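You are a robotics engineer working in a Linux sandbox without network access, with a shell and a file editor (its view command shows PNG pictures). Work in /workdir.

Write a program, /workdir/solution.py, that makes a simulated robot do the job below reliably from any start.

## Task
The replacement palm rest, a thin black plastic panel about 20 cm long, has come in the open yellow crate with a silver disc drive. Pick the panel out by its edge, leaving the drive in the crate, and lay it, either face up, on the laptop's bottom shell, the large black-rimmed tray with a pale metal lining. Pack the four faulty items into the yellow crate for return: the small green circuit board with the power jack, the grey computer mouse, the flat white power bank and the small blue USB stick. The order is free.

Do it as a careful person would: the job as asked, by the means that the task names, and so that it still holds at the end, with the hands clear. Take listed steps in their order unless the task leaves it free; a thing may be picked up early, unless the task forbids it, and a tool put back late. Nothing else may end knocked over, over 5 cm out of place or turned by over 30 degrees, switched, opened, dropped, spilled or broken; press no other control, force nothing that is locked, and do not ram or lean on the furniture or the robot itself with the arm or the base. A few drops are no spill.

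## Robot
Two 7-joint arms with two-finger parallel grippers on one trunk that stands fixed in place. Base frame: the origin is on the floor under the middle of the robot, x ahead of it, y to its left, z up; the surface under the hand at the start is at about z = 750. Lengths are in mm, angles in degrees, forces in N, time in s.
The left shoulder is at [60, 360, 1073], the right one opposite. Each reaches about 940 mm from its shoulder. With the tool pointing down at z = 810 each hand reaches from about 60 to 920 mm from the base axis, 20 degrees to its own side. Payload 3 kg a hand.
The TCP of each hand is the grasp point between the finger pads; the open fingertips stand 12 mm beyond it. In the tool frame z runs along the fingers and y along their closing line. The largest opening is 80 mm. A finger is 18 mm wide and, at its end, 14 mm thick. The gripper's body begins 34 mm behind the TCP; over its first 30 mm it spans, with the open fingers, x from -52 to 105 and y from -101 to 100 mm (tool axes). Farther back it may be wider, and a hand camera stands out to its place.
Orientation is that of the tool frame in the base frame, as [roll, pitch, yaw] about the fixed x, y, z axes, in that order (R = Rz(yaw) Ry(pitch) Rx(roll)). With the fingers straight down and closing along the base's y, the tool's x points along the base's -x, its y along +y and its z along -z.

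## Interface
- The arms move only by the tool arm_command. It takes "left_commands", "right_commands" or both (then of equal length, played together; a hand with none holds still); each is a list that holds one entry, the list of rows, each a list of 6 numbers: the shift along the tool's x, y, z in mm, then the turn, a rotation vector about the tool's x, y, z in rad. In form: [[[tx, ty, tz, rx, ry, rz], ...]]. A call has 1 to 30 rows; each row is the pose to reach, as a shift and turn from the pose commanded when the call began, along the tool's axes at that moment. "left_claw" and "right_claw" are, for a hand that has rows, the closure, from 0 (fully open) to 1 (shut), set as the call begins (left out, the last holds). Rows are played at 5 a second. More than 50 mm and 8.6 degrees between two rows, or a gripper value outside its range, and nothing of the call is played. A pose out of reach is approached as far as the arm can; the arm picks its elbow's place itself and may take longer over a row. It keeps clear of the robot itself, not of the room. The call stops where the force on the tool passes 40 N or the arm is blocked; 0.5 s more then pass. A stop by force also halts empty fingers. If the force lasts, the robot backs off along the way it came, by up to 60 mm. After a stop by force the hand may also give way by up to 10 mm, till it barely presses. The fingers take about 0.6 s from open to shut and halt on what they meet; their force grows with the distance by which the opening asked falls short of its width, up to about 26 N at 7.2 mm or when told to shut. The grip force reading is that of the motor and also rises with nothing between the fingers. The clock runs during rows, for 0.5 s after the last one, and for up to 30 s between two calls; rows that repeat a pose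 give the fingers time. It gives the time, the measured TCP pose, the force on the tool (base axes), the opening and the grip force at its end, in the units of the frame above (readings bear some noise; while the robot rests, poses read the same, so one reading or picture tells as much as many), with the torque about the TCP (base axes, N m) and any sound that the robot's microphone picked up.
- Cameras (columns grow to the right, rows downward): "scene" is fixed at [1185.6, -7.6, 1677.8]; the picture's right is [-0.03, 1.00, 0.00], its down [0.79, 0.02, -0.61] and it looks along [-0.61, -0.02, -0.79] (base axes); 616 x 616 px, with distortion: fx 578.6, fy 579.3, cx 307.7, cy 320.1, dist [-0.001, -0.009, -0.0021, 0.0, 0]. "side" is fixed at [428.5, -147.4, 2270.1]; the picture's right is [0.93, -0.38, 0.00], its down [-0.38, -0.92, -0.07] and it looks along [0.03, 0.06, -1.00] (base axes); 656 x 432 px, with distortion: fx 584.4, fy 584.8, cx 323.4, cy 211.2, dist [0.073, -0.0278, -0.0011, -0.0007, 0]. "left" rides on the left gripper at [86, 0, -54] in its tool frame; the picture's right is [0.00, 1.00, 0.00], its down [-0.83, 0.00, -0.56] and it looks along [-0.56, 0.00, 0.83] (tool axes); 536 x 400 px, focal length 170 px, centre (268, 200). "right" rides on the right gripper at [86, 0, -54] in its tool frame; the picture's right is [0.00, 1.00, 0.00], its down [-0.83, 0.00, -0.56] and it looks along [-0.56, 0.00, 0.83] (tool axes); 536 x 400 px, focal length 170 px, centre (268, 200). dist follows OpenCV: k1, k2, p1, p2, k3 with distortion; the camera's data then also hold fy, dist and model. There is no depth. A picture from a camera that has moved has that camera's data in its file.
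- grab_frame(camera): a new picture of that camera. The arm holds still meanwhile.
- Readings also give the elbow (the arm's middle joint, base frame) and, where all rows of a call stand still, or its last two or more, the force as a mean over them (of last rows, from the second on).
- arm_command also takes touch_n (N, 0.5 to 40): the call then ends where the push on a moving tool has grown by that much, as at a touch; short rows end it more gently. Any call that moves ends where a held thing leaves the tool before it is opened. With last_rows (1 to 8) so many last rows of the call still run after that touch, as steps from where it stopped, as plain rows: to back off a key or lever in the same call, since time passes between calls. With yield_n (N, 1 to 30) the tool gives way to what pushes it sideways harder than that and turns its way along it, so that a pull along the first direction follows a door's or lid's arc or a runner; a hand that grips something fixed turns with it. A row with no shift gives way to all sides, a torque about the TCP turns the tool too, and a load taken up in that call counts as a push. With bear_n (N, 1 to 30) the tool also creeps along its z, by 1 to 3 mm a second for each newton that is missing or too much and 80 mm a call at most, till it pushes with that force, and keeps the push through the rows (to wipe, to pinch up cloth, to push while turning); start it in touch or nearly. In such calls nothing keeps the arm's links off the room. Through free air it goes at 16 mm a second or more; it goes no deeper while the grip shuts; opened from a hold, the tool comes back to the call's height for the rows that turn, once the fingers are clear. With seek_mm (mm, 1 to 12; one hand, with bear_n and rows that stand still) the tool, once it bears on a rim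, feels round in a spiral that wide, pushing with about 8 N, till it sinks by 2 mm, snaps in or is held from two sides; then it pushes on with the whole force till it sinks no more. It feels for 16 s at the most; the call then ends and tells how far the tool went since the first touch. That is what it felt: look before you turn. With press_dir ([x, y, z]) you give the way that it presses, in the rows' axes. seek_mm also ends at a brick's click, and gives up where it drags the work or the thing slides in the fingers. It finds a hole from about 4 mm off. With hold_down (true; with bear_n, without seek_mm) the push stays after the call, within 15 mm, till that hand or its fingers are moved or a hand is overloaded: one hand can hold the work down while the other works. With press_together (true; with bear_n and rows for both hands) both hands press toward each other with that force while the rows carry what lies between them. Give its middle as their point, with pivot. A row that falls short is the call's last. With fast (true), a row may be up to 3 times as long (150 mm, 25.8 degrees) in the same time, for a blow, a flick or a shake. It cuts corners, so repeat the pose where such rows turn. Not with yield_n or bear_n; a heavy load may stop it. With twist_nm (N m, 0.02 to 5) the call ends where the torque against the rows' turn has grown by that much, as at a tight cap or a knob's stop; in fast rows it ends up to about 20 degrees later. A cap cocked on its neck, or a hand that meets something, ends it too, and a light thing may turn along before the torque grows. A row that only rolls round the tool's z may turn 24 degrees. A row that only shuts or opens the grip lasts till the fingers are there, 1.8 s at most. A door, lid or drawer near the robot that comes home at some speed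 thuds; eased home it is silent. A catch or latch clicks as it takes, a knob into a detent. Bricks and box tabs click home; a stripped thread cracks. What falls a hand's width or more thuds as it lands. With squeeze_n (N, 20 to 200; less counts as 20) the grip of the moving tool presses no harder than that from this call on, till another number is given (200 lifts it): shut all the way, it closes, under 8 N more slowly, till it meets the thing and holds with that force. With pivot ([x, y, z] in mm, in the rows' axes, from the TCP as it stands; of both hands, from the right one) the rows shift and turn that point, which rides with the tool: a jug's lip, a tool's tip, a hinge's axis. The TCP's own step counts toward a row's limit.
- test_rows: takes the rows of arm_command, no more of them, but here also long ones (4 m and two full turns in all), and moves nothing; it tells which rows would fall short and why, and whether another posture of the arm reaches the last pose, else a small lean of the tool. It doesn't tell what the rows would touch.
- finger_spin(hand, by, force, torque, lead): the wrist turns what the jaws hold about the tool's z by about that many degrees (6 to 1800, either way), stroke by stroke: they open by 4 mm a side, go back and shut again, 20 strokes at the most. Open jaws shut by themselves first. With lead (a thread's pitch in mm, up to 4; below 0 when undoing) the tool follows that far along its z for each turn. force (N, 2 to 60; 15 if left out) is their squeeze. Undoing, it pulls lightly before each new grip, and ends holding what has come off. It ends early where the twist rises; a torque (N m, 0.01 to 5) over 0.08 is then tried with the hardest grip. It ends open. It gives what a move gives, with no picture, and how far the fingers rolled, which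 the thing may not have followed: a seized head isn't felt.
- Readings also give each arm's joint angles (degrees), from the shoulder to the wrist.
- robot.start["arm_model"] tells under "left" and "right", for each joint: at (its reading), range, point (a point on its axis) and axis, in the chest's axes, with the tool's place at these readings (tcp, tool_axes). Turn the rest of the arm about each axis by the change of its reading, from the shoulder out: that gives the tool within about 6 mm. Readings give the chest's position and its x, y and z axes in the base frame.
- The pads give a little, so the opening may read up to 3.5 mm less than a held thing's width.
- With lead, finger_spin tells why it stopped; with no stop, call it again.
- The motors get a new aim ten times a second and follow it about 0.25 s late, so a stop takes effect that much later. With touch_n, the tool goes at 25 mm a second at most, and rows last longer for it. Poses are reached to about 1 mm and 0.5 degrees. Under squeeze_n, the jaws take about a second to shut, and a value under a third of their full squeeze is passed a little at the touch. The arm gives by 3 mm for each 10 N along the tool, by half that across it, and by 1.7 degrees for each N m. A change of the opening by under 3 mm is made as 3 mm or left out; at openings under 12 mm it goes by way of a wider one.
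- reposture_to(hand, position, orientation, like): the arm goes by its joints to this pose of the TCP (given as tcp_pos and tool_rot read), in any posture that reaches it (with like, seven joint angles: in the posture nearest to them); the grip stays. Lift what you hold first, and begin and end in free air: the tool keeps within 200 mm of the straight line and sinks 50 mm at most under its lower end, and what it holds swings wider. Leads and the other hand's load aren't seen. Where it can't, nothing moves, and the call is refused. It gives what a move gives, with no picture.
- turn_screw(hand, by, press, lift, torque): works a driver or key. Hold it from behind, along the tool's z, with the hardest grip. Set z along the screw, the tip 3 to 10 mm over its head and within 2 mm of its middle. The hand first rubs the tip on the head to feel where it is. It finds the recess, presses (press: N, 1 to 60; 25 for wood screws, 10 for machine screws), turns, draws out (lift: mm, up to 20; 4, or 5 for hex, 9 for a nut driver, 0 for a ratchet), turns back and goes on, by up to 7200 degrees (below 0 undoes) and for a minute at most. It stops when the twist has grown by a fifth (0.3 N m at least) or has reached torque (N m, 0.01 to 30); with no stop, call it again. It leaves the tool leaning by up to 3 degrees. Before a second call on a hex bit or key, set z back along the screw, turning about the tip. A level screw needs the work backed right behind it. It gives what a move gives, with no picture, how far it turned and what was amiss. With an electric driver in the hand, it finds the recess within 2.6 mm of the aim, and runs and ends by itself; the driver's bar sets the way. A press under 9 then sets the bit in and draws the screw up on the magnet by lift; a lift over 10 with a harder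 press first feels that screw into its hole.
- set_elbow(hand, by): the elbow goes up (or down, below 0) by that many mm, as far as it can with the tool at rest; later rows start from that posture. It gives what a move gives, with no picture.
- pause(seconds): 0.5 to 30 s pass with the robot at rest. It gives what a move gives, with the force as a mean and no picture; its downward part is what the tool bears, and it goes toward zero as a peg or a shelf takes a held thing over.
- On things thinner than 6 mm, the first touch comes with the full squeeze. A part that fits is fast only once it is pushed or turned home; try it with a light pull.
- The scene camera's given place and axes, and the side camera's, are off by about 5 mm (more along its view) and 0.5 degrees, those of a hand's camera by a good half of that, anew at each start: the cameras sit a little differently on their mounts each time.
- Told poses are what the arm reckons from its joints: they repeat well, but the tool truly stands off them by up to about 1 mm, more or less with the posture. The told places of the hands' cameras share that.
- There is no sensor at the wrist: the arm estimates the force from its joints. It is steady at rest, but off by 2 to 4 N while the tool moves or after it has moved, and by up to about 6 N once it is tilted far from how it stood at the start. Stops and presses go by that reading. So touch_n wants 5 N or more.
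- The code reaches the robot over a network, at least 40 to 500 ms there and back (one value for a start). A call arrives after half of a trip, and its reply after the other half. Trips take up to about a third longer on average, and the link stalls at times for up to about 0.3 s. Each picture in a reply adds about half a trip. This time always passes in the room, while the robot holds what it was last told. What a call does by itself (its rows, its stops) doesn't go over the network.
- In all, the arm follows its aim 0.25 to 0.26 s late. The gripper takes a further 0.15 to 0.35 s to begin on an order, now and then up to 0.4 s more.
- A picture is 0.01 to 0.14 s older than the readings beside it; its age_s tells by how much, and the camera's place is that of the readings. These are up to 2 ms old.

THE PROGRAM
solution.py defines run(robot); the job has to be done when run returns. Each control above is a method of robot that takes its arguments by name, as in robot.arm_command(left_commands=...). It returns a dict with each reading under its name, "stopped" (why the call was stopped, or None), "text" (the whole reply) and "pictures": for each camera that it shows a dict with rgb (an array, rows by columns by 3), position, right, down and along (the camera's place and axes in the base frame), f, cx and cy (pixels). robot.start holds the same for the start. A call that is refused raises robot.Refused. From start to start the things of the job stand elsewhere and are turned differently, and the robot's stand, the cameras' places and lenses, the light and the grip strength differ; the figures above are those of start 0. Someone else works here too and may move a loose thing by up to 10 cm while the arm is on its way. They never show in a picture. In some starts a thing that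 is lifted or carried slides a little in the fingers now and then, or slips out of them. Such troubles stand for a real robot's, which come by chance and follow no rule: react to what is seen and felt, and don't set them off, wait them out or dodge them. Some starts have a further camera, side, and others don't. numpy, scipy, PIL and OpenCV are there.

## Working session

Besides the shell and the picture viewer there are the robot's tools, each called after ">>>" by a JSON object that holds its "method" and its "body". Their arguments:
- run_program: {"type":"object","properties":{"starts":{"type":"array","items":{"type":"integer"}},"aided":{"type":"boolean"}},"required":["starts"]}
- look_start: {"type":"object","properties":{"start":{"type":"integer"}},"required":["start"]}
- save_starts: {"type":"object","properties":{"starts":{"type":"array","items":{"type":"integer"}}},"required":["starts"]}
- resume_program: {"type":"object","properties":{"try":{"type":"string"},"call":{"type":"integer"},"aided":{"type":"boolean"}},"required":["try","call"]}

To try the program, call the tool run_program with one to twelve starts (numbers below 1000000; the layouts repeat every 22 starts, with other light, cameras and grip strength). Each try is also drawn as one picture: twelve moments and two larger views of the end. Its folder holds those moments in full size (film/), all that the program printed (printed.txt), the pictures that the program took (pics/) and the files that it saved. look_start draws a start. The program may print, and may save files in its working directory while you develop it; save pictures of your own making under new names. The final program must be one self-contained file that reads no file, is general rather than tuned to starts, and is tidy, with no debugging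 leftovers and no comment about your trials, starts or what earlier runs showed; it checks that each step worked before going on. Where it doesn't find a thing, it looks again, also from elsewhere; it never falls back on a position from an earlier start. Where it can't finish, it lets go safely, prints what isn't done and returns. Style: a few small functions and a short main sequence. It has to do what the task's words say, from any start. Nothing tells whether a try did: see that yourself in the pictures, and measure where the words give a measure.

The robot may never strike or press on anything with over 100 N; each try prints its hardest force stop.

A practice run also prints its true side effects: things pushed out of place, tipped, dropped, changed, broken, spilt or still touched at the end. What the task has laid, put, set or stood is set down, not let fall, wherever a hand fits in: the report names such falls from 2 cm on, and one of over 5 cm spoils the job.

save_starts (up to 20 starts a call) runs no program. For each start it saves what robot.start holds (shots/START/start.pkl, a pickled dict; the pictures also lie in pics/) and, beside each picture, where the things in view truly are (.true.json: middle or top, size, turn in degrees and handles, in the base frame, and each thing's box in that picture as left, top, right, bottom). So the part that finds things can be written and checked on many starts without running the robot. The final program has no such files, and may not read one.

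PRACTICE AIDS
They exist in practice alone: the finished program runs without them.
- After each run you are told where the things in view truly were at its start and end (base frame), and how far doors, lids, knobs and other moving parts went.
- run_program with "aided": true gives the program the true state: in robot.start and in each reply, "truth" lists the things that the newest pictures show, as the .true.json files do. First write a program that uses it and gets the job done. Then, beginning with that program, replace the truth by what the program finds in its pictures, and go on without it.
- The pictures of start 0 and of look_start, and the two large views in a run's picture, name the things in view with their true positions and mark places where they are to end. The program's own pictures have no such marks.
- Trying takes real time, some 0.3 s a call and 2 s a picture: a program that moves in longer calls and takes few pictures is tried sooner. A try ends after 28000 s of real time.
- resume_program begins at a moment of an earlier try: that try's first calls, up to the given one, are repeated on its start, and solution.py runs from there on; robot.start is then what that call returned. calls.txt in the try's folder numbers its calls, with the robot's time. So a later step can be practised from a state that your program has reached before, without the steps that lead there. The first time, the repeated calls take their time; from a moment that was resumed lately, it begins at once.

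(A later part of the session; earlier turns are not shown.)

View /workdir/runs/024_start48/film.png

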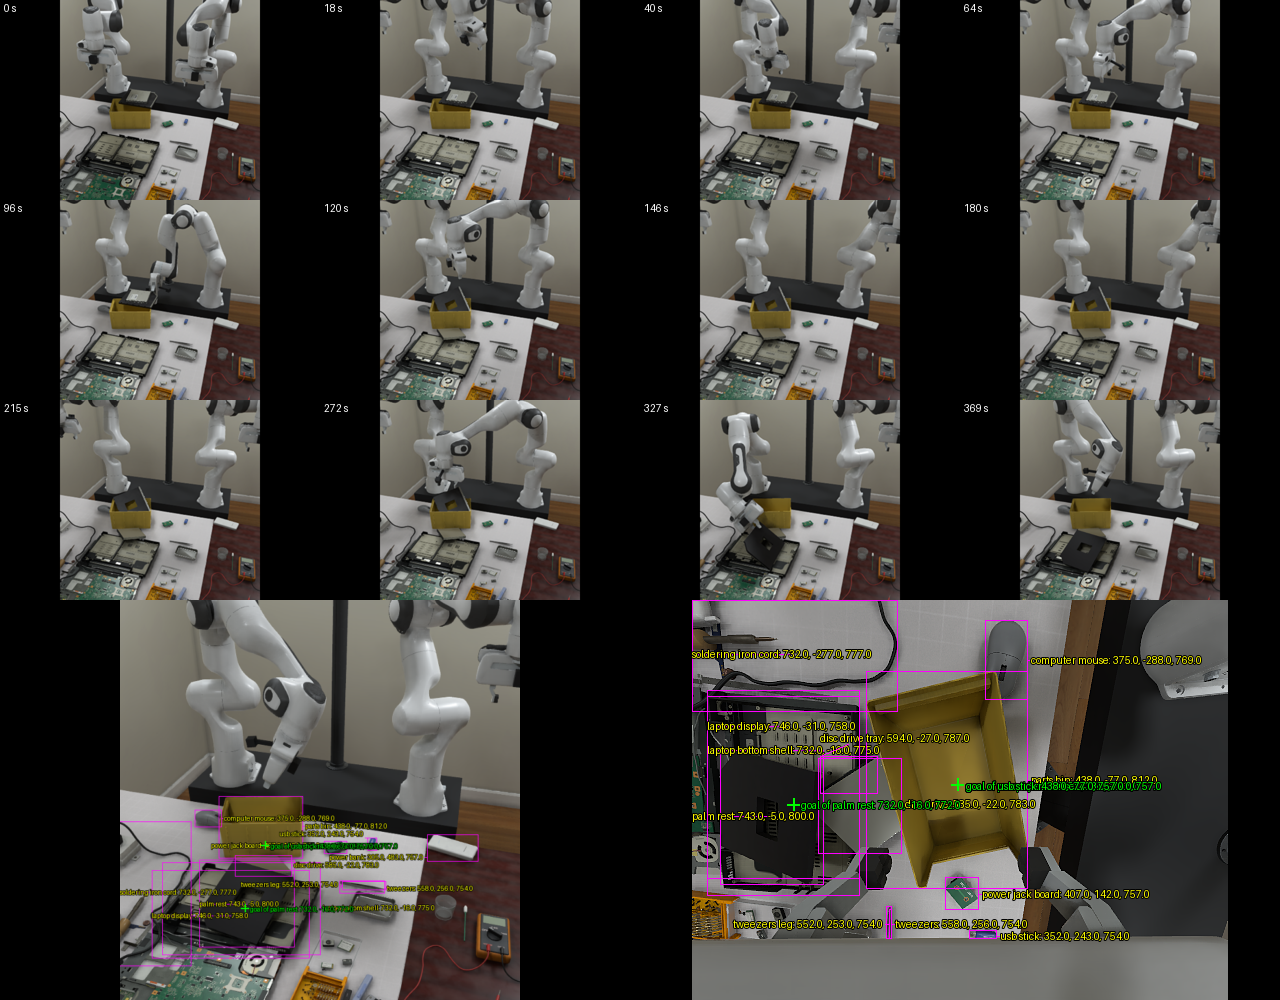

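```bash
cd /workdir; dev/lg 024_start51 | sed -n '40,200p' | cut -c1-170; ls runs/024_start48/pics | head -50; ls runs | tr '\n' ' '
```

```text
 53.2 65 #30 arm l 1 [ 246.5 -140.6 1081.5] [ 180. -10. -170.] w 79.9 F [-0.8, -0.9, -1.4] q [ -1 -4 67 118 14 66 70] 
 55.8 67 #31 arm l 9 [ 298.9 -131.9 1080.4] [-180. -24. 130.] w 79.9 F [-1.9, 0.3, -0.4] q [ 9 28 65 95 -15 95 27] 
 55.8 68 #32 best_ways (25, 23, ((9.9), 0, 'left', True))
 57.2 70 #33 arm l 2 [ 299.8 -131.3 1148.9] [-180. -24. 130.] w 79.9 F [-1.9, -0.6, -1.7] q [ 10 26 65 86 -13 104 27] 
 59.9 73 #34 rep l 0 [ 307.8 -26.5 1148.6] [180. 0. 85.] w 79.9 F [-1.7, -0.5, -2.4] q [ 57 -18 0 127 0 71 -38] like [ 57. -15. 0. 134. 0. 61. -38.] 
 61.1 74 #35 arm l 3 [ 307. -26.4 1077.6] [-180. 0. 85.] w 79.9 F [-1.2, -0.6, -0.7] q [ 57 -16 0 135 0 61 -38] 
 61.1 76 #36 find_crate (([ 298.6, -130.9, 750. , 0. , 0. , -2.4]), (19.7), ([298, -131, 812], -2, 0))
 61.1 77 #36 find_panel (([309.3, -50.2, 881.5, -0. , 0. , 0. ]), (65.7), ([310, -50, 881], -180, 0))
 61.1 78 #36 find_shape ('drive', ([306.2, -58.2, 884. , 7. ]), 0.96, ([306, -58, 890], -173, 0), 'pic', 12)
 61.1 82 #36 best_ways (1836, 45, ((18.7), 11.6, 'left', False))
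 69.5 87 #37 arm l 2 [ 306.9 -26.1 1120.1] [-180. -0. 85.] w 79.9 F [-0.3, -0.8, -3.4] q [ 56 -17 1 130 0 68 -38] 
 72.8 90 #38 arm l 13 [ 427.1 25. 1121. ] [-90. 0. 90.] w 79.9 F [-2.1, -3.6, -1.8] q [ 35 38 -13 78 51 148 -52] 
 75.1 92 #39 arm l 6 [ 426.9 24.9 1120.6] [-90. 0. 90.] w 31.6 F [-2.8, -4.1, -1.1] q [ 35 38 -13 78 51 148 -52] 
 77.1 94 #40 arm l 7 [426.9 24.5 909.4] [-90. 0. 90.] w 31.6 F [-3, -2.9, -0.3] q [ 36 56 -12 76 43 135 -68] 
 80.6 97 #41 arm l 10 [386.5 24.5 879.2] [-90. -0. 90.] w 31.6 F [-2.9, -2.9, -1.6] q [ 38 53 -11 86 41 128 -72] 
 82.8 101 #42 arm l 6 [386.6 24.6 879. ] [-90. -0. 90.] w 8.8 F [-2.9, -2.8, -1.5] q [ 38 53 -11 86 41 128 -72] 
 82.8 101 #42 INHAND palm rest [-74.9 -3.5 76.3] tilt 0
 87.7 110 #43 truth moved palm rest [310, -50, 882] -> [324, -132, 875] 178.0 18
 87.7 110 #43 truth moved disc drive [306, -58, 891] -> [288, -142, 872] 178.0 18
 87.7 110 #43 arm l 21 [400.5 -60.2 896.5] [-108. 0. 88.] w 8.8 F [-0.7, -2.4, -4.6] q [ 46 51 -13 79 43 118 -66] 
 92.3 120 #44 truth moved palm rest [324, -132, 875] -> [308, -131, 841] 178.0 60
 92.3 120 #44 truth moved parts bin [297, -131, 812] -> [293, -131, 812] -3.0 0
 92.3 120 #44 truth moved disc drive [288, -142, 872] -> [267, -141, 808] 177.0 52
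 92.3 120 #44 arm l 20 [350.6 -58.1 906. ] [-150. 0. 88.] w 8.8 F [-2.7, -2.3, -3.1] q [ 68 19 -21 118 30 69 -62] 
 97.0 129 #45 truth moved disc drive [267, -141, 808] -> [290, -143, 760] 177.0 0
 97.0 129 #45 arm l 20 [ 364.8 -58.9 1064.5] [-170. -0. 88.] w 8.8 F [-0.4, -1.4, -2.9] q [ 73 -1 -21 120 7 68 -44] 
 97.0 129 #45 take_panel (([77.5, 75. ]), ([-1., 0.]))
 97.0 129 #45 best_ways (48, 12, ((4.5), 3, 'left', False))
 98.3 132 #46 arm l 2 [ 364.5 -59.5 1099.8] [-170. -0. 88.] w 8.8 F [0.1, -0.6, -3.1] q [ 73 -3 -21 116 6 73 -43] 
 98.3 132 #46 INHAND palm rest [-73.5 -1.5 76.9] tilt 80
 100.2 135 #47 arm l 6 [ 463.4 -23.7 1099.4] [-155. 8. 124.] w 8.8 F [-2.2, -2.5, -0.6] q [ 63 1 -28 115 29 68 -34] 
 100.2 135 #47 DROPPING ('travel', 0.45) ([482, -112, 1043], -128, 65)
 102.7 138 #48 truth moved palm rest [482, -112, 1043] -> [542, -117, 786] -142.0 15
 102.7 138 #48 arm l 6 [ 463.2 -23.7 1099.8] [-155. 8. 124.] w 79.9 F [-1.5, -1.7, 0.3] q [ 63 1 -28 115 29 68 -34] 
 104.5 141 #49 arm l 6 [ 463.2 -23.7 1099.8] [-155. 8. 124.] w 79.9 F [-1.5, -1.8, 0.2] q [ 63 1 -28 115 29 68 -34] 
 104.5 141 #49 DROPPED ([542, -117, 786], -142, 15) ([290, -143, 760], 177, 0)
 107.0 144 #50 arm l 9 [ 609.6 -12.9 1099.3] [-130. -0. 180.] w 79.9 F [-1.7, -0.8, -1.2] q [ 59 14 -36 108 68 58 -13] 
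 108.6 146 #51 arm l 5 [609.4 -11.5 927. ] [-130. -0. -180.] w 79.9 F [-0.6, -1.1, 0] q [ 54 29 -31 111 86 56 -33] 
 111.2 149 #52 arm l 7 [610.6 -12.1 878. ] [-130. 0. -180.] w 79.9 F [-1.3, -1.3, 0.4] q [ 53 35 -30 110 91 56 -38] 
 113.2 150 #53 arm l 6 [610.6 -12.1 878.1] [-130. 0. -180.] w 79.9 F [-1.4, -1.2, 0.2] q [ 53 35 -30 110 91 56 -38] 
 116.7 153 #54 arm l 14 [634.4 32.2 830.5] [-145. 0. -180.] w 79.9 F [-0.6, -2.3, -0.5] q [ 55 42 -34 106 81 52 -31] 
 118.3 156 #55 arm l 5 [635.4 32.1 999.8] [-146. 0. 180.] w 79.9 F [-1.8, -0.9, -1.3] q [ 62 25 -43 107 62 57 -14] 
 118.3 156 #55 best_ways (25, 20, ((2.8), 0, 'left', False))
 119.2 157 #56 arm l 1 [ 635.5 32. 1010.3] [-146. 0. 180.] w 79.9 F [-1, -1.7, -1.5] q [ 62 24 -43 107 61 58 -13] 
 121.2 159 #57 arm l 6 [ 662.4 -13.7 1011. ] [-180. -20. -180.] w 79.9 F [0.4, -1.5, -0.7] q [ 48 55 -41 49 40 104 19] 
 121.2 160 #58 find_flat_panel (([ 557., -139., 750., 123.]), 0.59, ([542, -117, 786], -142, 15), 'pic', 13)
 121.2 160 #58 best_ways (25, 24, ((0.4), 0, 'right', False))
 124.2 163 #59 arm l 8 [ 555.5 48.4 1240.6] [-180. -20. -180.] w 79.9 F [-0.9, -2.8, -2] q [ 61 27 -49 63 27 117 21] 
 129.0 170 #60 arm l 17 [ 333.3 570.7 1242.5] [180. -0. 180.] w 79.9 F [0.3, -1.9, 0.8] q [ 47 -69 -41 124 -41 113 10] 
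 132.8 174 #61 arm r 16 [ 534.5 -139.5 1007.7] [-180. -20. 180.] w 79.9 F [0.2, -2.4, 0.9] q [ 24 10 -1 112 8 76 20] 
 132.8 176 #62 find_flat_panel (([ 576., -123., 750., 132.]), 0.63, ([542, -117, 786], -142, 15), 'pic', 14)
 132.8 176 #62 best_ways (8, 12, ((7.0), 0, 'right', False))
 135.8 178 #63 arm r 8 [621.3 -82.5 981. ] [180. -0. 132.] w 79.9 F [1.1, -1.7, 0.2] q [ 31 18 -5 108 2 54 73] 
 137.5 181 #64 truth moved palm rest [542, -117, 786] -> [541, -117, 790] -143.0 4
 137.5 181 #64 arm r 5 [621.5 -83.4 808.9] [-180. 0. 132.] w 79.9 F [-0.5, -0.6, 2.2] q [ 32 36 -5 109 5 36 71] 
 138.7 183 #65 arm r 6 [621.9 -83.5 806.3] [-180. 0. 132.] w 79.9 F [0.5, -1, 1.8] q [ 32 36 -5 109 5 35 71] row 2 (right hand) TOUCH
 139.8 186 #66 arm r 6 [621.8 -83.3 806.4] [-180. 0. 132.] w 79.9 F [1.1, -1.5, 2.2] q [ 32 36 -5 109 5 35 71] row 2 (right hand) TOUCH
 142.2 190 #67 truth moved palm rest [541, -117, 791] -> [558, -105, 792] -139.0 1
 142.2 190 #67 arm r 6 [620.3 -82.6 806.2] [-180. 0. 132.] w 0.0 F [2, -1.6, 2.2] q [ 32 36 -5 110 5 35 71] 
 142.2 190 #67 PRINT Setback: the fingers missed the panel
 144.2 194 #68 arm r 6 [620.3 -82.6 806.2] [-180. 0. 132.] w 0.0 F [1.9, -1.6, 2.3] q [ 32 36 -5 110 5 35 71] 
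 146.1 197 #69 truth moved palm rest [558, -105, 792] -> [556, -105, 790] -138.0 17
 146.1 197 #69 arm r 6 [620.5 -82.9 919.8] [-180. 0. 132.] w 0.0 F [2.5, -0.1, 0.6] q [ 33 24 -7 110 3 47 72] 
 148.7 200 #70 arm r 6 [620.5 -82.8 919.9] [-180. 0. 132.] w 79.9 F [2.5, -0.2, 0.8] q [ 33 24 -7 110 3 47 72] 
 148.7 200 #70 best_ways (25, 21, ((1.9), 0.5, 'left', False))
 151.4 204 #71 arm r 10 [ 621.6 -83.4 1240.3] [-180. 0. 132.] w 79.9 F [2.4, -0.2, 0.8] q [32 14 -6 76 1 91 73] 
 155.5 209 #72 arm r 17 [ 329. -569.8 1238.8] [ 180. -0. -180.] w 79.9 F [0.9, -1, 1.7] q [ 19 -52 -35 128 -27 98 -8] 
 160.7 215 #73 arm l 22 [ 553.5 -123.1 1009.9] [ 180. -20. -180.] w 79.9 F [-1.9, -0.8, -0.4] q [ 65 47 -41 65 38 95 27] 
 160.7 216 #74 find_flat_panel (([ 571., -107., 779., 132.]), 0.81, ([556, -105, 790], -138, 17), 'pic', 15)
 160.7 216 #74 best_ways (8, 11, ((4.0), 0.5, 'left', False))
 164.5 220 #75 arm l 8 [ 524.8 -146.8 981. ] [180. 0. 132.] w 79.9 F [-1.6, -1.2, -1.3] q [ 81 37 -43 90 27 64 -16] 
 166.1 222 #76 arm l 5 [ 525.5 -148.2 838.1] [-180. 0. 132.] w 79.9 F [-0.9, -1.4, -0.4] q [ 77 48 -36 92 34 51 -20] 
 168.6 225 #77 arm l 6 [ 525.7 -147.8 792.5] [-180. 0. 132.] w 79.9 F [-1.6, -0.6, 0.7] q [ 75 53 -33 91 36 48 -20] 
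 171.0 229 #78 truth moved palm rest [556, -105, 790] -> [540, -122, 786] -139.0 15
 171.0 229 #78 arm l 6 [ 526.4 -148.8 797.5] [-180. 0. 132.] w 0.0 F [-3.5, 0.9, 8.4] q [ 75 52 -33 91 36 48 -21] 
 171.0 229 #78 PRINT Setback: the fingers missed the panel
 172.9 232 #79 arm l 6 [ 526.3 -148.9 797.5] [-180. 0. 132.] w 0.0 F [-3.5, 0.9, 8.4] q [ 75 52 -33 91 36 48 -21] 
 175.0 235 #80 arm l 7 [ 526.3 -148.6 915.7] [-180. 0. 132.] w 0.0 F [-0.7, -0.9, -3.2] q [ 80 42 -40 92 31 58 -18] 
 177.7 237 #81 arm l 6 [ 526.4 -148.6 915.2] [-180. 0. 132.] w 79.9 F [-0.4, -1.8, -2.9] q [ 80 42 -40 92 30 58 -18] 
 177.7 237 #81 best_ways (25, 22, ((0.8), 0.5, 'left', False))
 179.0 239 #82 arm l 3 [ 527. -149. 1011.7] [-180. 0. 132.] w 79.9 F [0.8, -1, -2.1] q [ 82 36 -44 87 26 68 -15] 
 181.4 241 #83 arm l 8 [ 548.1 -106.6 1009.8] [ 180. -20. -180.] w 79.9 F [-1.7, -0.7, 1] q [ 69 45 -45 71 39 94 25] 
 181.4 243 #84 find_flat_panel (([ 566., -130., 750., 129.]), 0.61, ([540, -122, 786], -139, 15), 'pic', 16)
 181.4 243 #84 best_ways (8, 12, ((7.1), 0.8, 'left', False))
 184.4 246 #85 arm l 8 [613. -91.1 979.6] [-180. 0. 129.] w 79.9 F [-1.1, 0.1, -0.3] q [ 70 42 -42 81 29 68 -27] 
 186.1 249 #86 arm l 5 [613.5 -91.5 809.9] [180. 0. 129.] w 79.9 F [-0.3, -0.2, 0.2] q [ 66 55 -34 83 36 52 -30] 
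 188.2 251 #87 arm l 6 [613.9 -91.6 783. ] [180. 0. 129.] w 79.9 F [0.2, -0.4, -0.8] q [ 65 58 -34 82 38 51 -31] row 5 (left hand) TOUCH
 189.2 252 #88 arm l 2 [614. -91.6 783. ] [180. 0. 129.] w 79.9 F [-0.2, -0.4, -1.2] q [ 65 58 -34 82 37 51 -31] row 1 (left hand) TOUCH
 191.8 256 #89 truth moved palm rest [540, -122, 786] -> [550, -111, 788] -139.0 14
 191.8 256 #89 arm l 6 [613.9 -91.8 783. ] [180. 0. 129.] w 27.9 F [-0.4, -0.5, -1.8] q [ 65 58 -34 82 38 51 -31] 
 191.8 256 #89 INHAND palm rest [ 25.1 -61.8 -5.2] tilt 14
 191.8 256 #89 PRINT Setback: the fingers missed the panel
 193.7 259 #90 arm l 6 [614. -91.8 783. ] [180. 0. 129.] w 27.9 F [-0.3, -0.6, -1.7] q [ 65 58 -34 82 38 51 -31] 
 194.9 261 #91 truth moved palm rest [550, -111, 788] -> [550, -111, 800] -139.0 13
 194.9 261 #91 arm l 2 [613.1 -92. 794.6] [-180. -0. 129.] w 27.9 F [-0.8, 1, -3.4] q [ 66 57 -34 83 37 52 -30] 
 196.4 264 #92 truth moved palm rest [550, -111, 800] -> [550, -111, 789] -139.0 13
 196.4 264 #92 arm l 4 [613.8 -91.6 782.7] [-180. -0. 129.] w 27.9 F [-1.6, -0.3, -0.5] q [ 65 58 -33 82 37 51 -30] row 3 (left hand) TOUCH
 197.7 266 #93 arm l 2 [613.7 -91.8 782.7] [180. 0. 129.] w 27.9 F [-1.2, 0.4, 0.1] q [ 65 58 -33 82 37 51 -31] row 1 (left hand) TOUCH
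 199.9 270 #94 arm l 6 [613.3 -90.8 783.1] [180. 0. 129.] w 43.9 F [-0.7, -0.4, -0.6] q [ 65 58 -33 82 37 51 -31] 
 202.1 273 #95 arm l 8 [614. -91.3 918.8] [180. 0. 129.] w 43.9 F [-1.1, -1.9, -0.6] q [ 68 46 -39 84 30 61 -28] 
 204.4 276 #96 arm l 6 [613.7 -91.2 919.3] [180. -0. 129.] w 79.9 F [-0.4, -1.9, -0.8] q [ 68 46 -38 84 30 61 -28] 
 204.4 276 #96 best_ways (25, 21, ((1.0), 0.5, 'left', False))
 205.7 278 #97 arm l 3 [ 613.5 -91.5 1010.2] [180. -0. 129.] w 79.9 F [-2.9, -1.4, -0.1] q [ 69 40 -42 79 27 71 -26] 
 207.9 281 #98 arm l 8 [ 543.5 -130.2 1011.8] [ 180. -20. -180.] w 79.9 F [-2.5, 0.3, -0.4] q [ 67 46 -42 66 39 95 28] 
 207.9 282 #99 find_flat_panel (([ 543., -252., 750., 3.]), 0.33, ([525, -212, 1018], -90, 29), 'pic', 17)
 207.9 282 #99 best_ways (25, 24, ((0.9), 0.5, 'right', False))
 210.9 288 #100 arm l 8 [ 474.3 -65.8 1239.1] [180. -20. 180.] w 79.9 F [-2.5, -1.4, -2.8] q [ 73 25 -46 65 29 114 34] 
 215.4 294 #101 arm l 19 [ 328. 570.1 1238. ] [ 180. 0. -180.] w 79.9 F [-0.1, -2.1, -3.2] q [ 53 -76 -40 124 -45 118 16] 
 218.6 300 #102 arm r 13 [ 521.3 -252.4 1009.7] [-180. -20. 180.] w 79.9 F [1.7, -2.6, 0.1] q [ 38 3 -27 122 5 75 9] 
 218.6 301 #103 find_flat_panel (([ 730., -152., 750., 0.]), 0.02, ([313, 486, 1237], -79, 19), 'pic', 18)
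 218.6 301 #103 best_ways (25, 24, ((0.8), 0.5, 'right', False))
 221.1 304 #104 arm r 5 [ 656.8 -150.7 1011.8] [180. -20. 180.] w 79.9 F [0.3, -3, 1.8] q [ 36 33 -25 82 18 89 9] 
 221.1 305 #105 find_flat_panel (([ 852., -134., 750., 168.]), 0.05, ([313, 486, 1237], -79, 19), 'pic', 19)
 221.1 305 #105 best_ways (25, 18, ((7.4), 0.5, 'right', False))
 222.8 307 #106 arm r 2 [ 657.6 -150.8 1073.8] [180. -20. 180.] w 79.9 F [0.7, -2.4, 0.4] q [ 35 31 -25 75 17 97 10] 
 225.9 310 #107 arm r 12 [ 244.2 -122.5 1074.1] [-180. -10. 170.] w 79.9 F [2.2, -3.2, 1.2] q [ 53 -43 -5 156 5 72 58] 
 225.9 311 #108 best_ways (25, 21, ((2.3), 0.5, 'right', False))
 227.1 312 #109 arm r 1 [ 244. -122.7 1082.4] [-180. -10. 170.] w 79.9 F [1.6, -2, 0.9] q [ 53 -44 -5 155 5 74 58] 
 229.5 317 #110 arm r 9 [ 299.1 -130.1 1079.9] [ 180. -24. -130.] w 79.9 F [1.8, -0.3, 1.2] q [ 64 -24 -17 138 -7 89 1] 
 229.5 317 #111 best_ways (25, 16, ((9.8), 0.5, 'right', False))
 232.2 322 #112 arm r 8 [ 307.4 -234.7 1078.5] [-180. -0. -85.] w 79.9 F [0.5, -2, 0.8] q [ 62 -60 -30 160 -26 78 -42] 
 232.2 322 #113 best_ways (25, 16, ((2.1), 0.5, 'left', False))
 234.1 324 #114 arm r 5 [ 307.3 -234.4 1240.6] [-180. -0. -85.] w 79.9 F [0.1, -1.1, -0.3] q [ 66 -56 -22 135 -18 98 -44] 
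 237.6 327 #115 arm r 14 [ 330. -570.8 1240.1] [-180. -0. 180.] w 79.9 F [0.4, -0.2, -0.2] q [ 27 -56 -37 127 -31 101 -3] 
 243.2 336 #116 arm l 21 [ 244. -140.3 1079. ] [ 180. -10. -170.] w 79.9 F [-1.4, -1.6, -2.7] q [ 79 -1 -12 119 10 66 72] 
 243.2 337 #117 best_ways (25, 24, ((0.9), 0.5, 'left', False))
 246.8 340 #118 arm l 9 [ 298.9 -132.7 1080.6] [-180. -24. 130.] w 79.9 F [-3.7, -0.6, -3.1] q [ 77 15 -17 96 8 94 9] 
 246.8 341 #119 best_ways (25, 22, ((0.8), 0.5, 'left', False))
 249.3 343 #120 arm l 8 [ 307.4 -26.4 1078. ] [180. 0. 85.] w 79.9 F [-2.3, -3.6, -2.6] q [ 76 -16 -17 135 -6 61 -33] 
 249.3 345 #121 find_crate (([ 293.4, -131.1, 750. , 0. , 0. , -3.2]), (39.3), ([293, -131, 812], -3, 0))
 249.3 347 #121 find_panel (([ 140.3, -161. , 848.5, 27.8, -81.1, 122. ]), (8.6), ([223, -10, 1077], -170, 19))
 249.3 347 #121 best_ways (25, 5, ((26.2), 25.3, 'left', False))
 256.4 356 #122 arm l 17 [ 266.1 -232.2 989.3] [180. 26. -30.] w 79.9 F [-2.6, -2.3, -3.1] q [ 75 32 -12 84 21 87 -152] 
 256.4 357 #123 best_ways (25, 9, ((25.6), 12.5, 'right', False))
 259.4 363 #124 arm l 10 [ 221.8 -137.1 1311.1] [180. 26. -30.] w 79.9 F [-1.1, -2.9, -2.2] q [ 73 14 -10 64 20 124 -140] 
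 263.4 369 #125 rep l 0 [ 329.7 570.1 1310.3] [ 180. 0. -180.] w 79.9 F [0.9, -1.6, -3.3] q [-38 -35 0 117 0 98 -38] like [-33. -38. -3. 129. -2. 89. -36.] 
 264.7 372 #126 arm l 3 [ 330. 569.2 1239.5] [-180. 0. -180.] w 79.9 F [-0.6, -1.2, 0.4] q [-37 -38 0 130 0 89 -37] 
 268.0 377 #127 arm r 13 [ 293.3 -368.9 1113. ] [172. 9. -92.] w 79.9 F [0.3, -0.7, 1.2] q [ 53 -79 -41 154 -28 100 -50] 
 271.1 382 #128 arm r 12 [ 264.8 -182. 997.7] [-180. 18. -10.] w 79.9 F [1.8, -2.1, 0.7] q [ 96 -74 -62 161 -41 84 -93] 
 271.1 386 #129 find_panel (([ 129.7, -162.4, 821.3, 35.3, -4.2, -91.3]), (12.5), ([301, 489, 1235], -100, 23))
 271.1 386 #129 best_ways (25, 20, ((3.1), 0.5, 'left', False))
 275.9 395 #130 arm r 7 [ 264.3 -182.4 1240.8] [-180. 18. -10.] w 79.9 F [1.7, -2.2, 0.6] q [105 -67 -38 130 -18 108 -88] 
 279.2 402 #131 arm r 13 [ 299.1 -384.4 1240.7] [ 172. 9. -100.] w 79.9 F [0.4, -1, 0.7] q [ 60 -72 -33 134 -21 111 -41] 
 282.2 409 #132 arm r 12 [ 330.4 -570. 1240.5] [ 180. 0. -180.] w 79.9 F [1.4, -0.3, -0.5] q [ 32 -59 -39 126 -34 104 1] 
 287.1 417 #133 arm l 21 [ 659. -16.2 1013.8] [-180. -20. 180.] w 79.9 F [-3.3, -1.8, -1.4] q [ 11 54 38 51 -17 98 39] 
 287.1 418 #134 find_flat_panel (([485., 23., 779., 162.]), 0.34, ([629, -96, 1019], -107, 18), 'pic', 28)
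 287.1 418 #134 best_ways (25, 24, ((1.2), 0.5, 'left', False))
 289.6 423 #135 arm l 6 [ 462.8 22.8 1011.5] [-180. -20. 180.] w 79.9 F [-2, -1.3, -1.1] q [-13 14 52 115 2 72 38] 
 289.6 424 #136 find_flat_panel (([285., 57., 779., 165.]), 0.34, ([434, -57, 1018], -106, 18), 'pic', 29)
 289.6 424 #136 best_ways (25, 24, ((1.1), 0.5, 'right', False))
 292.4 429 #137 arm l 7 [ 464.6 23.3 1240.4] [-180. -20. 180.] w 79.9 F [-3.2, -0.7, -1.6] q [-16 9 56 85 6 105 42] 
 296.5 437 #138 arm l 17 [ 328.2 568.4 1240.1] [ 180. -0. -180.] w 79.9 F [-1.6, -3.8, -4.2] q [-33 -39 -3 130 -2 89 -36] 
 301.3 446 #139 arm r 17 [ 656.2 -149.9 1009.3] [-180. -20. -180.] w 79.9 F [-0.6, -0.7, 0.5] q [ 49 38 -43 81 27 91 3] 
 301.3 447 #140 find_flat_panel (([ 861., -131., 750., 165.]), 0.05, ([300, 488, 1236], -99, 23), 'pic', 30)
 301.3 447 #140 best_ways (25, 24, ((1.0), 0.5, 'left', False))
 304.1 453 #141 arm r 7 [ 602.6 -168.8 1240.3] [-180. -20. -180.] w 79.9 F [2.4, -1, 0.2] q [ 48 25 -46 64 21 118 9] 
 308.3 460 #142 arm r 14 [ 330.3 -568.9 1239.7] [-180. -0. 180.] w 79.9 F [2, -1.1, 2.2] q [ 37 -62 -40 126 -36 106 4] 
 312.5 468 #143 arm l 17 [ 658. 148.6 1011.2] [-180. -20. 180.] w 79.9 F [-2, -0.7, -0.7] q [-6 34 31 82 -9 87 25] 
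 312.5 469 #144 find_flat_panel (([480., 166., 779., 75.]), 0.32, ([628, 70, 1018], -106, 18), 'pic', 31)
 312.5 469 #144 best_ways (25, 23, ((0.8), 0.5, 'left', False))
 315.2 475 #145 arm l 6 [ 456.5 166.7 1011.7] [ 180. -20. -180.] w 79.9 F [-2.5, -0.9, -3.6] q [-13 -4 35 130 10 73 18] 
000_left.json
000_left.png
000_right.json
000_right.png
000_scene.json
000_scene.png
000_side.json
000_side.png
006_left.json
006_left.png
009_left.json
009_left.png
012_left.json
012_left.png
018_right.json
018_right.png
020_right.json
020_right.png
024_right.json
024_right.png
027_right.json
027_right.png
030_right.json
030_right.png
033_right.json
033_right.png
038_left.json
038_left.png
042_left.json
042_left.png
045_left.json
045_left.png
075_left.json
075_left.png
080_right.json
080_right.png
085_left.json
085_left.png
090_right.json
090_right.png
092_right.json
092_right.png
097_left.json
097_left.png
102_right.json
102_right.png
108_left.json
108_left.png
112_right.json
112_right.png
003_start15 004_start1 005_start3 006_start1 007_start3 008_start10 008_start15 009_start1 009_start3 010_start3 011_start3 012_start10 012_start21 013_start21 014_start12 014_start16 015_start44 015_start45 015_start46 015_start47 015_start48 015_start49 015_start50 015_start51 015_start52 015_start53 015_start54 016_start55 016_start56 016_start57 016_start58 016_start59 016_start60 016_start61 016_start62 016_start63 016_start64 016_start65 017_start2 018_start1 018_start11 018_start8 019_start0 019_start16 019_start5 019_start6 020_start13 020_start18 020_start22 020_start6 021_start22 021_start6 022_start22 022_start6 023_start0 023_start13 023_start18 023_start7 024_start22 024_start46 024_start47 024_start48 024_start51 024_start53 
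```

```bash
cd /workdir; for r in runs/01[7-9]* runs/02*; do echo "== $r"; grep -h -e 'take_panel' -e "find_shape ('drive'" -e 'find_panel' $r/log.txt | sed 's/np.float64//g; s/array//g; s/  */ /g' | head -5 | grep -v "750\." | cut -c1-150;  grep -h 'truth moved disc drive' $r/log.txt | grep -v tray | head -4 | sed 's/  */ /g' | cut -c1-120; done 2>/dev/null
```

```text
== runs/017_start2
 66.5 88 #34 find_panel (([360. , -49.6, 881.5, 0. , 0. , -0.1]), (58.5), ([360.0, -50.0, 881.0], -180.0, 0))
 66.5 89 #34 find_shape ('drive', ([356.8, -57.6, 6.9]), 0.95, ([356.0, -58.0, 890.0], -173.0, 0))
 158.9 213 #67 find_panel (([180.4, -55.2, 858.9, 70.9, -8.3, 157.5]), (5.6), ([736.0, 24.0, 785.0], 85.0, 178))
 198.8 251 #85 find_panel (([ 603.5, -123.9, 864.6, 114.4, -74.4, -101.7]), (17.4), ([736.0, 24.0, 785.0], 85.0, 178))
 96.4 132 #41 truth moved disc drive [356.0, -58.0, 890.0] -> [375.0, -89.0, 891.0] -145.0 12
 101.4 144 #42 truth moved disc drive [375.0, -89.0, 891.0] -> [408.0, -137.0, 811.0] -152.0 53
 106.5 155 #43 truth moved disc drive [408.0, -137.0, 811.0] -> [397.0, -115.0, 760.0] -152.0 0
== runs/018_start1
 70.1 105 #33 find_panel (([359. , 13.1, 837.8, -44.4, -10.3, 10.1]), (35.2), ([361.0, 10.0, 836.0], -170.0, 48))
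 151.0 216 #64 find_panel (([ 177.9, -23. , 831. , -8.7, 53.7, -151.8]), (6.8), ([757.0, 24.0, 782.0], -83.0, 178))
 194.1 266 #83 find_panel (([621.7, -80.1, 870.7, -88. , -12.6, 104.3]), (18.9), ([757.0, 24.0, 782.0], -83.0, 178))
== runs/018_start11
 64.2 92 #34 find_panel (([310.8, -35.1, 840.5, 55.3, -0. , 1. ]), (52.5), ([311.0, -37.0, 841.0], -179.0, 54))
 135.2 192 #60 find_shape ('drive', ([317.6, -68.2, -90.6]), 0.72, ([316.0, -69.0, 760.0], -180.0, 0))
 94.9 130 #43 truth moved disc drive [317.0, -80.0, 808.0] -> [317.0, -80.0, 805.0] -179.0 44
 98.4 139 #44 truth moved disc drive [317.0, -80.0, 805.0] -> [316.0, -69.0, 760.0] -180.0 0
== runs/018_start8
 63.6 78 #34 find_panel (([358.6, -49.6, 881.5, 0. , 0. , -0.2]), (64.8), ([360.0, -50.0, 881.0], -180.0, 0))
 63.6 78 #34 find_shape ('drive', ([355.5, -57.6, 6.8]), 0.95, ([356.0, -58.0, 890.0], -173.0, 0))
 136.3 188 #58 find_shape ('drive', ([ 400.9, -123.1, 42.2]), 0.65, ([399.0, -124.0, 760.0], 132.0, 0))
 94.6 119 #41 truth moved disc drive [356.0, -58.0, 890.0] -> [422.0, -95.0, 909.0] 140.0 2
 100.0 130 #42 truth moved disc drive [422.0, -95.0, 909.0] -> [380.0, -142.0, 812.0] 133.0 54
 105.3 143 #43 truth moved disc drive [380.0, -142.0, 812.0] -> [399.0, -124.0, 760.0] 132.0 0
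== runs/019_start0
 72.6 86 #34 find_panel (([458.5, -50.3, 881.5, 0. , 0. , -0.2]), (58.3), ([460.0, -50.0, 881.0], 180.0, 0))
 72.6 86 #34 find_shape ('drive', ([455.4, -58.2, 6.8]), 0.94, ([456.0, -58.0, 890.0], -173.0, 0), 'pic', 12)
 117.8 144 #44 take_panel (([ 45. , -90.3]), ([-0.3, 0.9]))
 186.1 227 #75 find_panel (([742.6, 10.5, 831. , 136.2, -2.5, -24.2]), (13.4), ([853.0, 23.0, 785.0], -92.0, 178))
 195.4 240 #78 find_panel (([ 774.4, 47.7, 792.1, -2.4, -19.8, -119.9]), (14.6), ([853.0, 23.0, 785.0], -92.0, 178))
 106.5 123 #42 truth moved disc drive [456.0, -58.0, 890.0] -> [487.0, -50.0, 907.0] 147.0 5
 112.2 135 #43 truth moved disc drive [487.0, -50.0, 907.0] -> [537.0, 18.0, 807.0] 139.0 51
 117.8 144 #44 truth moved disc drive [537.0, 18.0, 807.0] -> [525.0, 3.0, 760.0] 139.0 0
== runs/019_start16
 60.0 88 #34 find_panel (([396.5, -43.7, 829.7, -0.5, -63.6, 13.2]), (33.0), ([395.0, -44.0, 832.0], -167.0, 63))
 77.8 112 #40 find_panel (([396.3, -43.9, 830.3, -0.1, -63.5, 13. ]), (35.9), ([395.0, -44.0, 832.0], -167.0, 63))
 77.8 113 #40 find_shape ('drive', ([378.5, -52.1, 13. ]), 0.53, ([359.0, -56.0, 804.0], -167.0, 52), 'pic', 14)
 148.1 185 #71 find_panel (([407.8, -41.9, 835.3, -0.4, -73.9, 13.3]), (30.8), ([405.0, -42.0, 837.0], -167.0, 72))
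 166.0 204 #77 find_panel (([407.7, -41.9, 835.9, 0.3, -73.8, 12.7]), (35.0), ([405.0, -42.0, 837.0], -167.0, 72))
 100.4 134 #48 truth moved disc drive [359.0, -56.0, 804.0] -> [363.0, -56.0, 806.0] -167.0 55
 102.4 136 #49 truth moved disc drive [363.0, -56.0, 806.0] -> [379.0, -53.0, 811.0] -167.0 65
 105.1 140 #51 truth moved disc drive [381.0, -53.0, 811.0] -> [390.0, -50.0, 813.0] -167.0 72
 193.8 228 #85 truth moved disc drive [390.0, -50.0, 813.0] -> [397.0, -49.0, 811.0] -167.0 66
== runs/019_start5
 67.3 75 #35 find_panel (([360.7, -49.5, 881.5, -0. , 0. , -0.2]), (63.4), ([360.0, -50.0, 881.0], -180.0, 0))
 67.3 75 #35 find_shape ('drive', ([357.6, -57.5, 6.8]), 0.95, ([356.0, -58.0, 890.0], -173.0, 0), 'pic', 12)
 109.4 129 #44 take_panel (([77.5, 75. ]), ([-1., 0.]))
 98.5 109 #42 truth moved disc drive [356.0, -58.0, 890.0] -> [427.0, -98.0, 891.0] -137.0 10
 103.9 117 #43 truth moved disc drive [427.0, -98.0, 891.0] -> [388.0, -133.0, 809.0] -146.0 53
 109.4 129 #44 truth moved disc drive [388.0, -133.0, 809.0] -> [408.0, -120.0, 760.0] -146.0 0
== runs/019_start6
 58.8 72 #35 find_panel (([409.6, -1.2, 881.5, 0. , 0. , -0.2]), (64.8), ([410.0, 0.0, 881.0], 180.0, 0))
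 58.8 72 #35 find_shape ('drive', ([406.5, -9.2, 6.8]), 0.95, ([406.0, -8.0, 890.0], -173.0, 0), 'pic', 12)
 96.4 124 #45 take_panel (([ 30. , -90.3]), ([-0.2, 1. ]))
 145.2 187 #73 find_panel (([ 633.8, -20.6, 845.1, -168.3, 60.8, 9. ]), (14.3), ([781.0, 4.0, 786.0], 177.0, 2))
 154.9 199 #76 find_panel (([ 682.5, 103.2, 862.1, 50.2, 71.3, -138.6]), (15.9), ([781.0, 4.0, 786.0], 177.0, 2))
 87.2 104 #43 truth moved disc drive [406.0, -8.0, 890.0] -> [449.0, 34.0, 862.0] 172.0 23
 91.9 115 #44 truth moved disc drive [449.0, 34.0, 862.0] -> [451.0, 47.0, 804.0] 171.0 47
 96.4 124 #45 truth moved disc drive [451.0, 47.0, 804.0] -> [447.0, 29.0, 760.0] 169.0 0
== runs/020_start13
 61.1 85 #34 find_panel (([360.1, -50. , 881.5, -0. , 0. , -0.1]), (65.9), ([360.0, -50.0, 881.0], -180.0, 0))
 61.1 85 #34 find_shape ('drive', ([357. , -58. , 884. , 6.9]), 0.95, ([356.0, -58.0, 890.0], -173.0, 0), 'pic', 12)
 102.3 144 #44 take_panel (([ 45. , -90.3]), ([-0.3, 0.9]))
 140.8 195 #65 find_shape ('drive', ([ 369.5, 1.5, 754. , -151.5]), 0.86, ([368.0, 2.0, 760.0], -151.0, 0), 'pic', 17)
 91.6 124 #42 truth moved disc drive [356.0, -58.0, 890.0] -> [398.0, -46.0, 891.0] -145.0 14
 97.0 133 #43 truth moved disc drive [398.0, -46.0, 891.0] -> [359.0, 18.0, 805.0] -152.0 49
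 102.3 144 #44 truth moved disc drive [359.0, 18.0, 805.0] -> [368.0, 2.0, 760.0] -151.0 0
== runs/020_start18
 63.2 89 #35 find_panel (([409.7, -49.7, 881.5, -0. , 0. , -0.3]), (64.2), ([410.0, -50.0, 881.0], 180.0, 0))
 63.2 89 #35 find_shape ('drive', ([406.5, -57.7, 884. , 6.7]), 0.94, ([406.0, -58.0, 890.0], -173.0, 0), 'pic', 12)
 109.8 159 #45 take_panel (([-75. , -90.3]), ([-0.3, 0.9]))
 162.7 242 #68 find_shape ('drive', ([478.1, -17.6, 754. , 152.2]), 0.86, ([476.0, -19.0, 760.0], 152.0, 0), 'pic', 17)
 98.9 138 #43 truth moved disc drive [406.0, -58.0, 890.0] -> [452.0, -69.0, 891.0] 160.0 14
 104.5 148 #44 truth moved disc drive [452.0, -69.0, 891.0] -> [485.0, -2.0, 805.0] 152.0 48
 109.8 159 #45 truth moved disc drive [485.0, -2.0, 805.0] -> [476.0, -19.0, 760.0] 152.0 0
== runs/020_start22
 71.5 91 #35 find_panel (([459.3, -50.5, 881.5, -0. , 0. , -0.2]), (61.1), ([460.0, -50.0, 881.0], 180.0, 0))
 71.5 91 #35 find_shape ('drive', ([456.2, -58.5, 884. , 6.8]), 0.94, ([456.0, -58.0, 890.0], -173.0, 0), 'pic', 12)
 117.9 154 #45 take_panel (([ 45. , -90.3]), ([-0.3, 0.9]))
 176.8 237 #67 find_shape ('drive', ([522.7, 0.3, 754. , -40.6]), 0.86, ([523.0, 1.0, 760.0], 140.0, 0), 'pic', 17)
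 106.3 132 #43 truth moved disc drive [456.0, -58.0, 891.0] -> [488.0, -51.0, 905.0] 147.0 6
 112.2 143 #44 truth moved disc drive [488.0, -51.0, 905.0] -> [536.0, 15.0, 806.0] 140.0 49
 117.9 154 #45 truth moved disc drive [536.0, 15.0, 806.0] -> [523.0, 1.0, 760.0] 140.0 0
== runs/020_start6
 59.6 80 #35 find_panel (([409.5, -1.3, 881.5, 0. , 0. , -0.2]), (64.9), ([410.0, 0.0, 881.0], 180.0, 0))
 59.6 80 #35 find_shape ('drive', ([406.4, -9.3, 884. , 6.8]), 0.94, ([406.0, -8.0, 890.0], -173.0, 0), 'pic', 12)
 98.3 136 #45 take_panel (([ 45. , -90.3]), ([-0.3, 0.9]))
 142.6 205 #66 find_shape ('drive', ([448.1, 24.5, 754. , -8.8]), 0.9, ([448.0, 28.0, 760.0], 172.0, 0), 'pic', 17)
 88.9 117 #43 truth moved disc drive [406.0, -8.0, 890.0] -> [449.0, 35.0, 855.0] 172.0 27
 93.5 126 #44 truth moved disc drive [449.0, 35.0, 855.0] -> [450.0, 42.0, 800.0] 171.0 41
 98.3 136 #45 truth moved disc drive [450.0, 42.0, 800.0] -> [448.0, 28.0, 760.0] 172.0 0
== runs/021_start22
== runs/021_start6
== runs/022_start22
== runs/022_start6
== runs/023_start0
 72.8 86 #34 find_panel (([458.6, -50.4, 881.5, 0. , 0. , -0.2]), (58.0), ([460.0, -50.0, 881.0], 180.0, 0))
 72.8 86 #34 find_shape ('drive', ([455.4, -58.4, 884. , 6.8]), 0.94, ([456.0, -58.0, 890.0], -173.0, 0), 'pic', 12)
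 119.9 151 #44 take_panel (([ 45. , -90.3]), ([-0.3, 0.9]))
 170.7 214 #66 find_panel (([743.1, 13.3, 821.1, 137.7, 0.5, -26.8]), (13.2), ([864.0, 23.0, 785.0], -101.0, 178))
 108.0 124 #42 truth moved disc drive [456.0, -58.0, 890.0] -> [488.0, -50.0, 904.0] 146.0 6
 114.0 137 #43 truth moved disc drive [488.0, -50.0, 904.0] -> [537.0, 15.0, 805.0] 140.0 49
 119.9 151 #44 truth moved disc drive [537.0, 15.0, 805.0] -> [524.0, 0.0, 760.0] 140.0 0
== runs/023_start13
 57.5 65 #34 find_panel (([360.2, -50.1, 881.5, 0. , 0. , -0.1]), (65.5), ([360.0, -50.0, 881.0], -180.0, 0))
 57.5 65 #34 find_shape ('drive', ([357.1, -58.1, 884. , 6.9]), 0.95, ([356.0, -58.0, 890.0], -173.0, 0), 'pic', 12)
 98.6 123 #44 take_panel (([ 45. , -90.3]), ([-0.3, 0.9]))
 136.1 170 #63 find_shape ('drive', ([ 367.8, -0.4, 754. , -151.5]), 0.85, ([367.0, -1.0, 760.0], -151.0, 0), 'pic', 17)
 87.9 98 #42 truth moved disc drive [356.0, -58.0, 890.0] -> [396.0, -45.0, 889.0] -144.0 17
 93.3 110 #43 truth moved disc drive [396.0, -45.0, 889.0] -> [358.0, 16.0, 805.0] -151.0 48
 98.6 123 #44 truth moved disc drive [358.0, 16.0, 805.0] -> [367.0, -1.0, 760.0] -151.0 0
== runs/023_start18
 63.0 72 #35 find_panel (([409.6, -49.7, 881.5, 0. , 0. , -0.3]), (65.6), ([410.0, -50.0, 881.0], 180.0, 0))
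 63.0 72 #35 find_shape ('drive', ([406.4, -57.7, 884. , 6.7]), 0.94, ([406.0, -58.0, 890.0], -173.0, 0), 'pic', 12)
 108.5 149 #45 take_panel (([-75. , -90.3]), ([-0.3, 0.9]))
 160.7 209 #67 find_shape ('drive', ([479.1, -17.6, 754. , 152.8]), 0.85, ([476.0, -19.0, 760.0], 153.0, 0), 'pic', 17)
 97.5 123 #43 truth moved disc drive [406.0, -58.0, 890.0] -> [453.0, -68.0, 889.0] 159.0 16
 103.2 137 #44 truth moved disc drive [453.0, -68.0, 889.0] -> [484.0, -2.0, 804.0] 153.0 47
 108.5 149 #45 truth moved disc drive [484.0, -2.0, 804.0] -> [476.0, -19.0, 760.0] 153.0 0
== runs/023_start7
 61.3 79 #37 find_panel (([308.6, -50.4, 881.5, 0. , 0. , -0.1]), (65.6), ([310.0, -50.0, 881.0], -180.0, 0))
 61.3 79 #37 find_shape ('drive', ([305.5, -58.4, 884. , 6.9]), 0.96, ([306.0, -58.0, 890.0], -173.0, 0), 'pic', 12)
 103.3 129 #47 take_panel (([77.5, 75. ]), ([-1., 0.]))
 150.7 190 #68 find_shape ('drive', ([ 287.5, -145.5, 754. , -3.3]), 0.86, ([287.0, -146.0, 760.0], 177.0, 0), 'pic', 17)
 93.8 112 #45 truth moved disc drive [306.0, -58.0, 890.0] -> [318.0, -140.0, 880.0] -174.0 18
 98.6 120 #46 truth moved disc drive [318.0, -140.0, 880.0] -> [267.0, -145.0, 807.0] 177.0 49
 103.3 129 #47 truth moved disc drive [267.0, -145.0, 807.0] -> [287.0, -146.0, 760.0] 177.0 0
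== runs/024_start22
 69.9 89 #35 find_panel (([459.3, -50.6, 881.5, -0. , 0. , -0.2]), (61.4), ([460.0, -50.0, 881.0], 180.0, 0))
 69.9 90 #35 find_shape ('drive', ([456.2, -58.6, 884. , 6.8]), 0.94, ([456.0, -58.0, 890.0], -173.0, 0), 'pic', 12)
 169.2 212 #71 find_panel (([494.2, -39.9, 848. , -44.6, 14.4, -25.3]), (39.4), ([496.0, -39.0, 849.0], 155.0, 45))
 190.5 240 #79 find_panel (([494.2, -38.3, 849.6, -43.5, 15. , -25.3]), (39.7), ([496.0, -39.0, 849.0], 155.0, 45))
 101.3 126 #43 truth moved disc drive [456.0, -58.0, 890.0] -> [469.0, -55.0, 915.0] 169.0 0
 104.2 129 #44 truth moved disc drive [469.0, -55.0, 915.0] -> [520.0, 16.0, 803.0] 139.0 45
 134.5 166 #54 truth moved disc drive eject button [477.0, -123.0, 890.0] -> [499.0, -28.0, 851.0] None None
 215.9 274 #86 truth moved disc drive [520.0, 16.0, 804.0] -> [522.0, 18.0, 806.0] 139.0 50
== runs/024_start46
 58.5 82 #34 find_panel (([359.3, -51.4, 881.5, 0. , 0. , -0.2]), (56.4), ([360.0, -50.0, 881.0], 180.0, 0))
 58.5 82 #34 find_shape ('drive', ([356.4, -58.4, 884. , 6.8]), 0.88, ([356.0, -58.0, 890.0], -173.0, 0), 'pic', 12)
 138.8 199 #70 find_panel (([392.7, -84.6, 838.5, 50.8, 0.6, 28.8]), (39.5), ([384.0, -90.0, 836.0], -152.0, 49))
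 159.6 223 #77 find_panel (([383.7, -91.5, 838.7, 49.2, 0.1, 28. ]), (50.0), ([384.0, -90.0, 836.0], -152.0, 49))
 85.8 126 #41 truth moved disc drive [356.0, -58.0, 890.0] -> [375.0, -86.0, 897.0] -145.0 9
 90.2 137 #42 truth moved disc drive [375.0, -86.0, 897.0] -> [409.0, -133.0, 826.0] -152.0 49
 92.8 140 #43 truth moved disc drive [409.0, -133.0, 826.0] -> [409.0, -130.0, 805.0] -152.0 44
 180.3 251 #84 truth moved disc drive [409.0, -130.0, 805.0] -> [408.0, -128.0, 803.0] -152.0 42
== runs/024_start47
 57.3 73 #34 find_panel (([458.5, 51.5, 881.5, -0. , 0. , 0.1]), (54.8), ([460.0, 50.0, 881.0], -180.0, 0))
 57.3 73 #34 find_shape ('drive', ([455.6, 42.5, 884. , 7.1]), 0.91, ([456.0, 42.0, 890.0], -173.0, 0), 'pic', 12)
 150.5 214 #68 find_panel (([526.3, -61.5, 842.7, -29.1, -29.8, 35.5]), (57.6), ([526.0, -61.0, 846.0], -145.0, 41))
 166.1 237 #74 find_panel (([526.2, -61.4, 843.5, -29. , -30. , 35.6]), (57.2), ([526.0, -61.0, 846.0], -145.0, 41))
 95.7 138 #41 truth moved disc drive [456.0, 42.0, 890.0] -> [539.0, -51.0, 892.0] -177.0 10
 100.5 148 #42 truth moved disc drive [539.0, -51.0, 892.0] -> [483.0, -52.0, 809.0] 175.0 53
 105.1 156 #43 truth moved disc drive [483.0, -52.0, 809.0] -> [505.0, -54.0, 760.0] 175.0 0
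== runs/024_start48
 63.7 90 #35 find_panel (([360.8, -50.3, 881.5, 0. , 0. , -0.2]), (60.5), ([360.0, -50.0, 881.0], 180.0, 0))
 63.7 91 #35 find_shape ('drive', ([357.7, -58.3, 884. , 6.8]), 0.95, ([356.0, -58.0, 890.0], -173.0, 0), 'pic', 12)
 113.0 176 #45 take_panel (([-77.5, 60. ]), ([1. , 0.2]))
 265.4 379 #115 find_panel (([409.6, -78.3, 844.5, -40.3, 14.6, -54.4]), (56.6), ([409.0, -78.0, 845.0], 125.0, 42))
 103.3 150 #43 truth moved disc drive [356.0, -58.0, 890.0] -> [418.0, -92.0, 885.0] -156.0 16
 108.4 164 #44 truth moved disc drive [418.0, -92.0, 885.0] -> [447.0, -79.0, 824.0] -162.0 64
 113.0 176 #45 truth moved disc drive [447.0, -79.0, 824.0] -> [408.0, -90.0, 967.0] -158.0 80
 114.4 180 #46 truth moved disc drive [408.0, -90.0, 967.0] -> [408.0, -91.0, 1003.0] -157.0 80
== runs/024_start51
 61.1 77 #36 find_panel (([309.3, -50.2, 881.5, -0. , 0. , 0. ]), (65.7), ([310.0, -50.0, 881.0], -180.0, 0))
 61.1 78 #36 find_shape ('drive', ([306.2, -58.2, 884. , 7. ]), 0.96, ([306.0, -58.0, 890.0], -173.0, 0), 'pic', 12)
 97.0 129 #45 take_panel (([77.5, 75. ]), ([-1., 0.]))
 249.3 347 #121 find_panel (([ 140.3, -161. , 848.5, 27.8, -81.1, 122. ]), (8.6), ([223.0, -10.0, 1077.0], -170.0, 19))
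 87.7 110 #43 truth moved disc drive [306.0, -58.0, 891.0] -> [288.0, -142.0, 872.0] 178.0 18
 92.3 120 #44 truth moved disc drive [288.0, -142.0, 872.0] -> [267.0, -141.0, 808.0] 177.0 52
 97.0 129 #45 truth moved disc drive [267.0, -141.0, 808.0] -> [290.0, -143.0, 760.0] 177.0 0
== runs/024_start53
 58.2 85 #34 find_panel (([459.1, -49.6, 881.5, 0. , 0. , 0.1]), (61.5), ([460.0, -50.0, 881.0], -180.0, 0))
 58.2 85 #34 find_shape ('drive', ([456. , -57.6, 884. , 7.1]), 0.95, ([456.0, -58.0, 890.0], -173.0, 0), 'pic', 12)
 103.3 164 #43 take_panel (([77.5, 45. ]), ([-0.9, -0.5]))
 137.5 212 #63 find_shape ('drive', ([ 437.6, -119.4, 754. , -177.1]), 0.88, ([437.0, -119.0, 760.0], -177.0, 0), 'pic', 17)
 94.5 145 #41 truth moved disc drive [456.0, -58.0, 890.0] -> [433.0, -120.0, 867.0] -177.0 21
 98.9 157 #42 truth moved disc drive [433.0, -120.0, 867.0] -> [416.0, -120.0, 808.0] -177.0 51
 103.3 164 #43 truth moved disc drive [416.0, -120.0, 808.0] -> [437.0, -119.0, 760.0] -177.0 0
```

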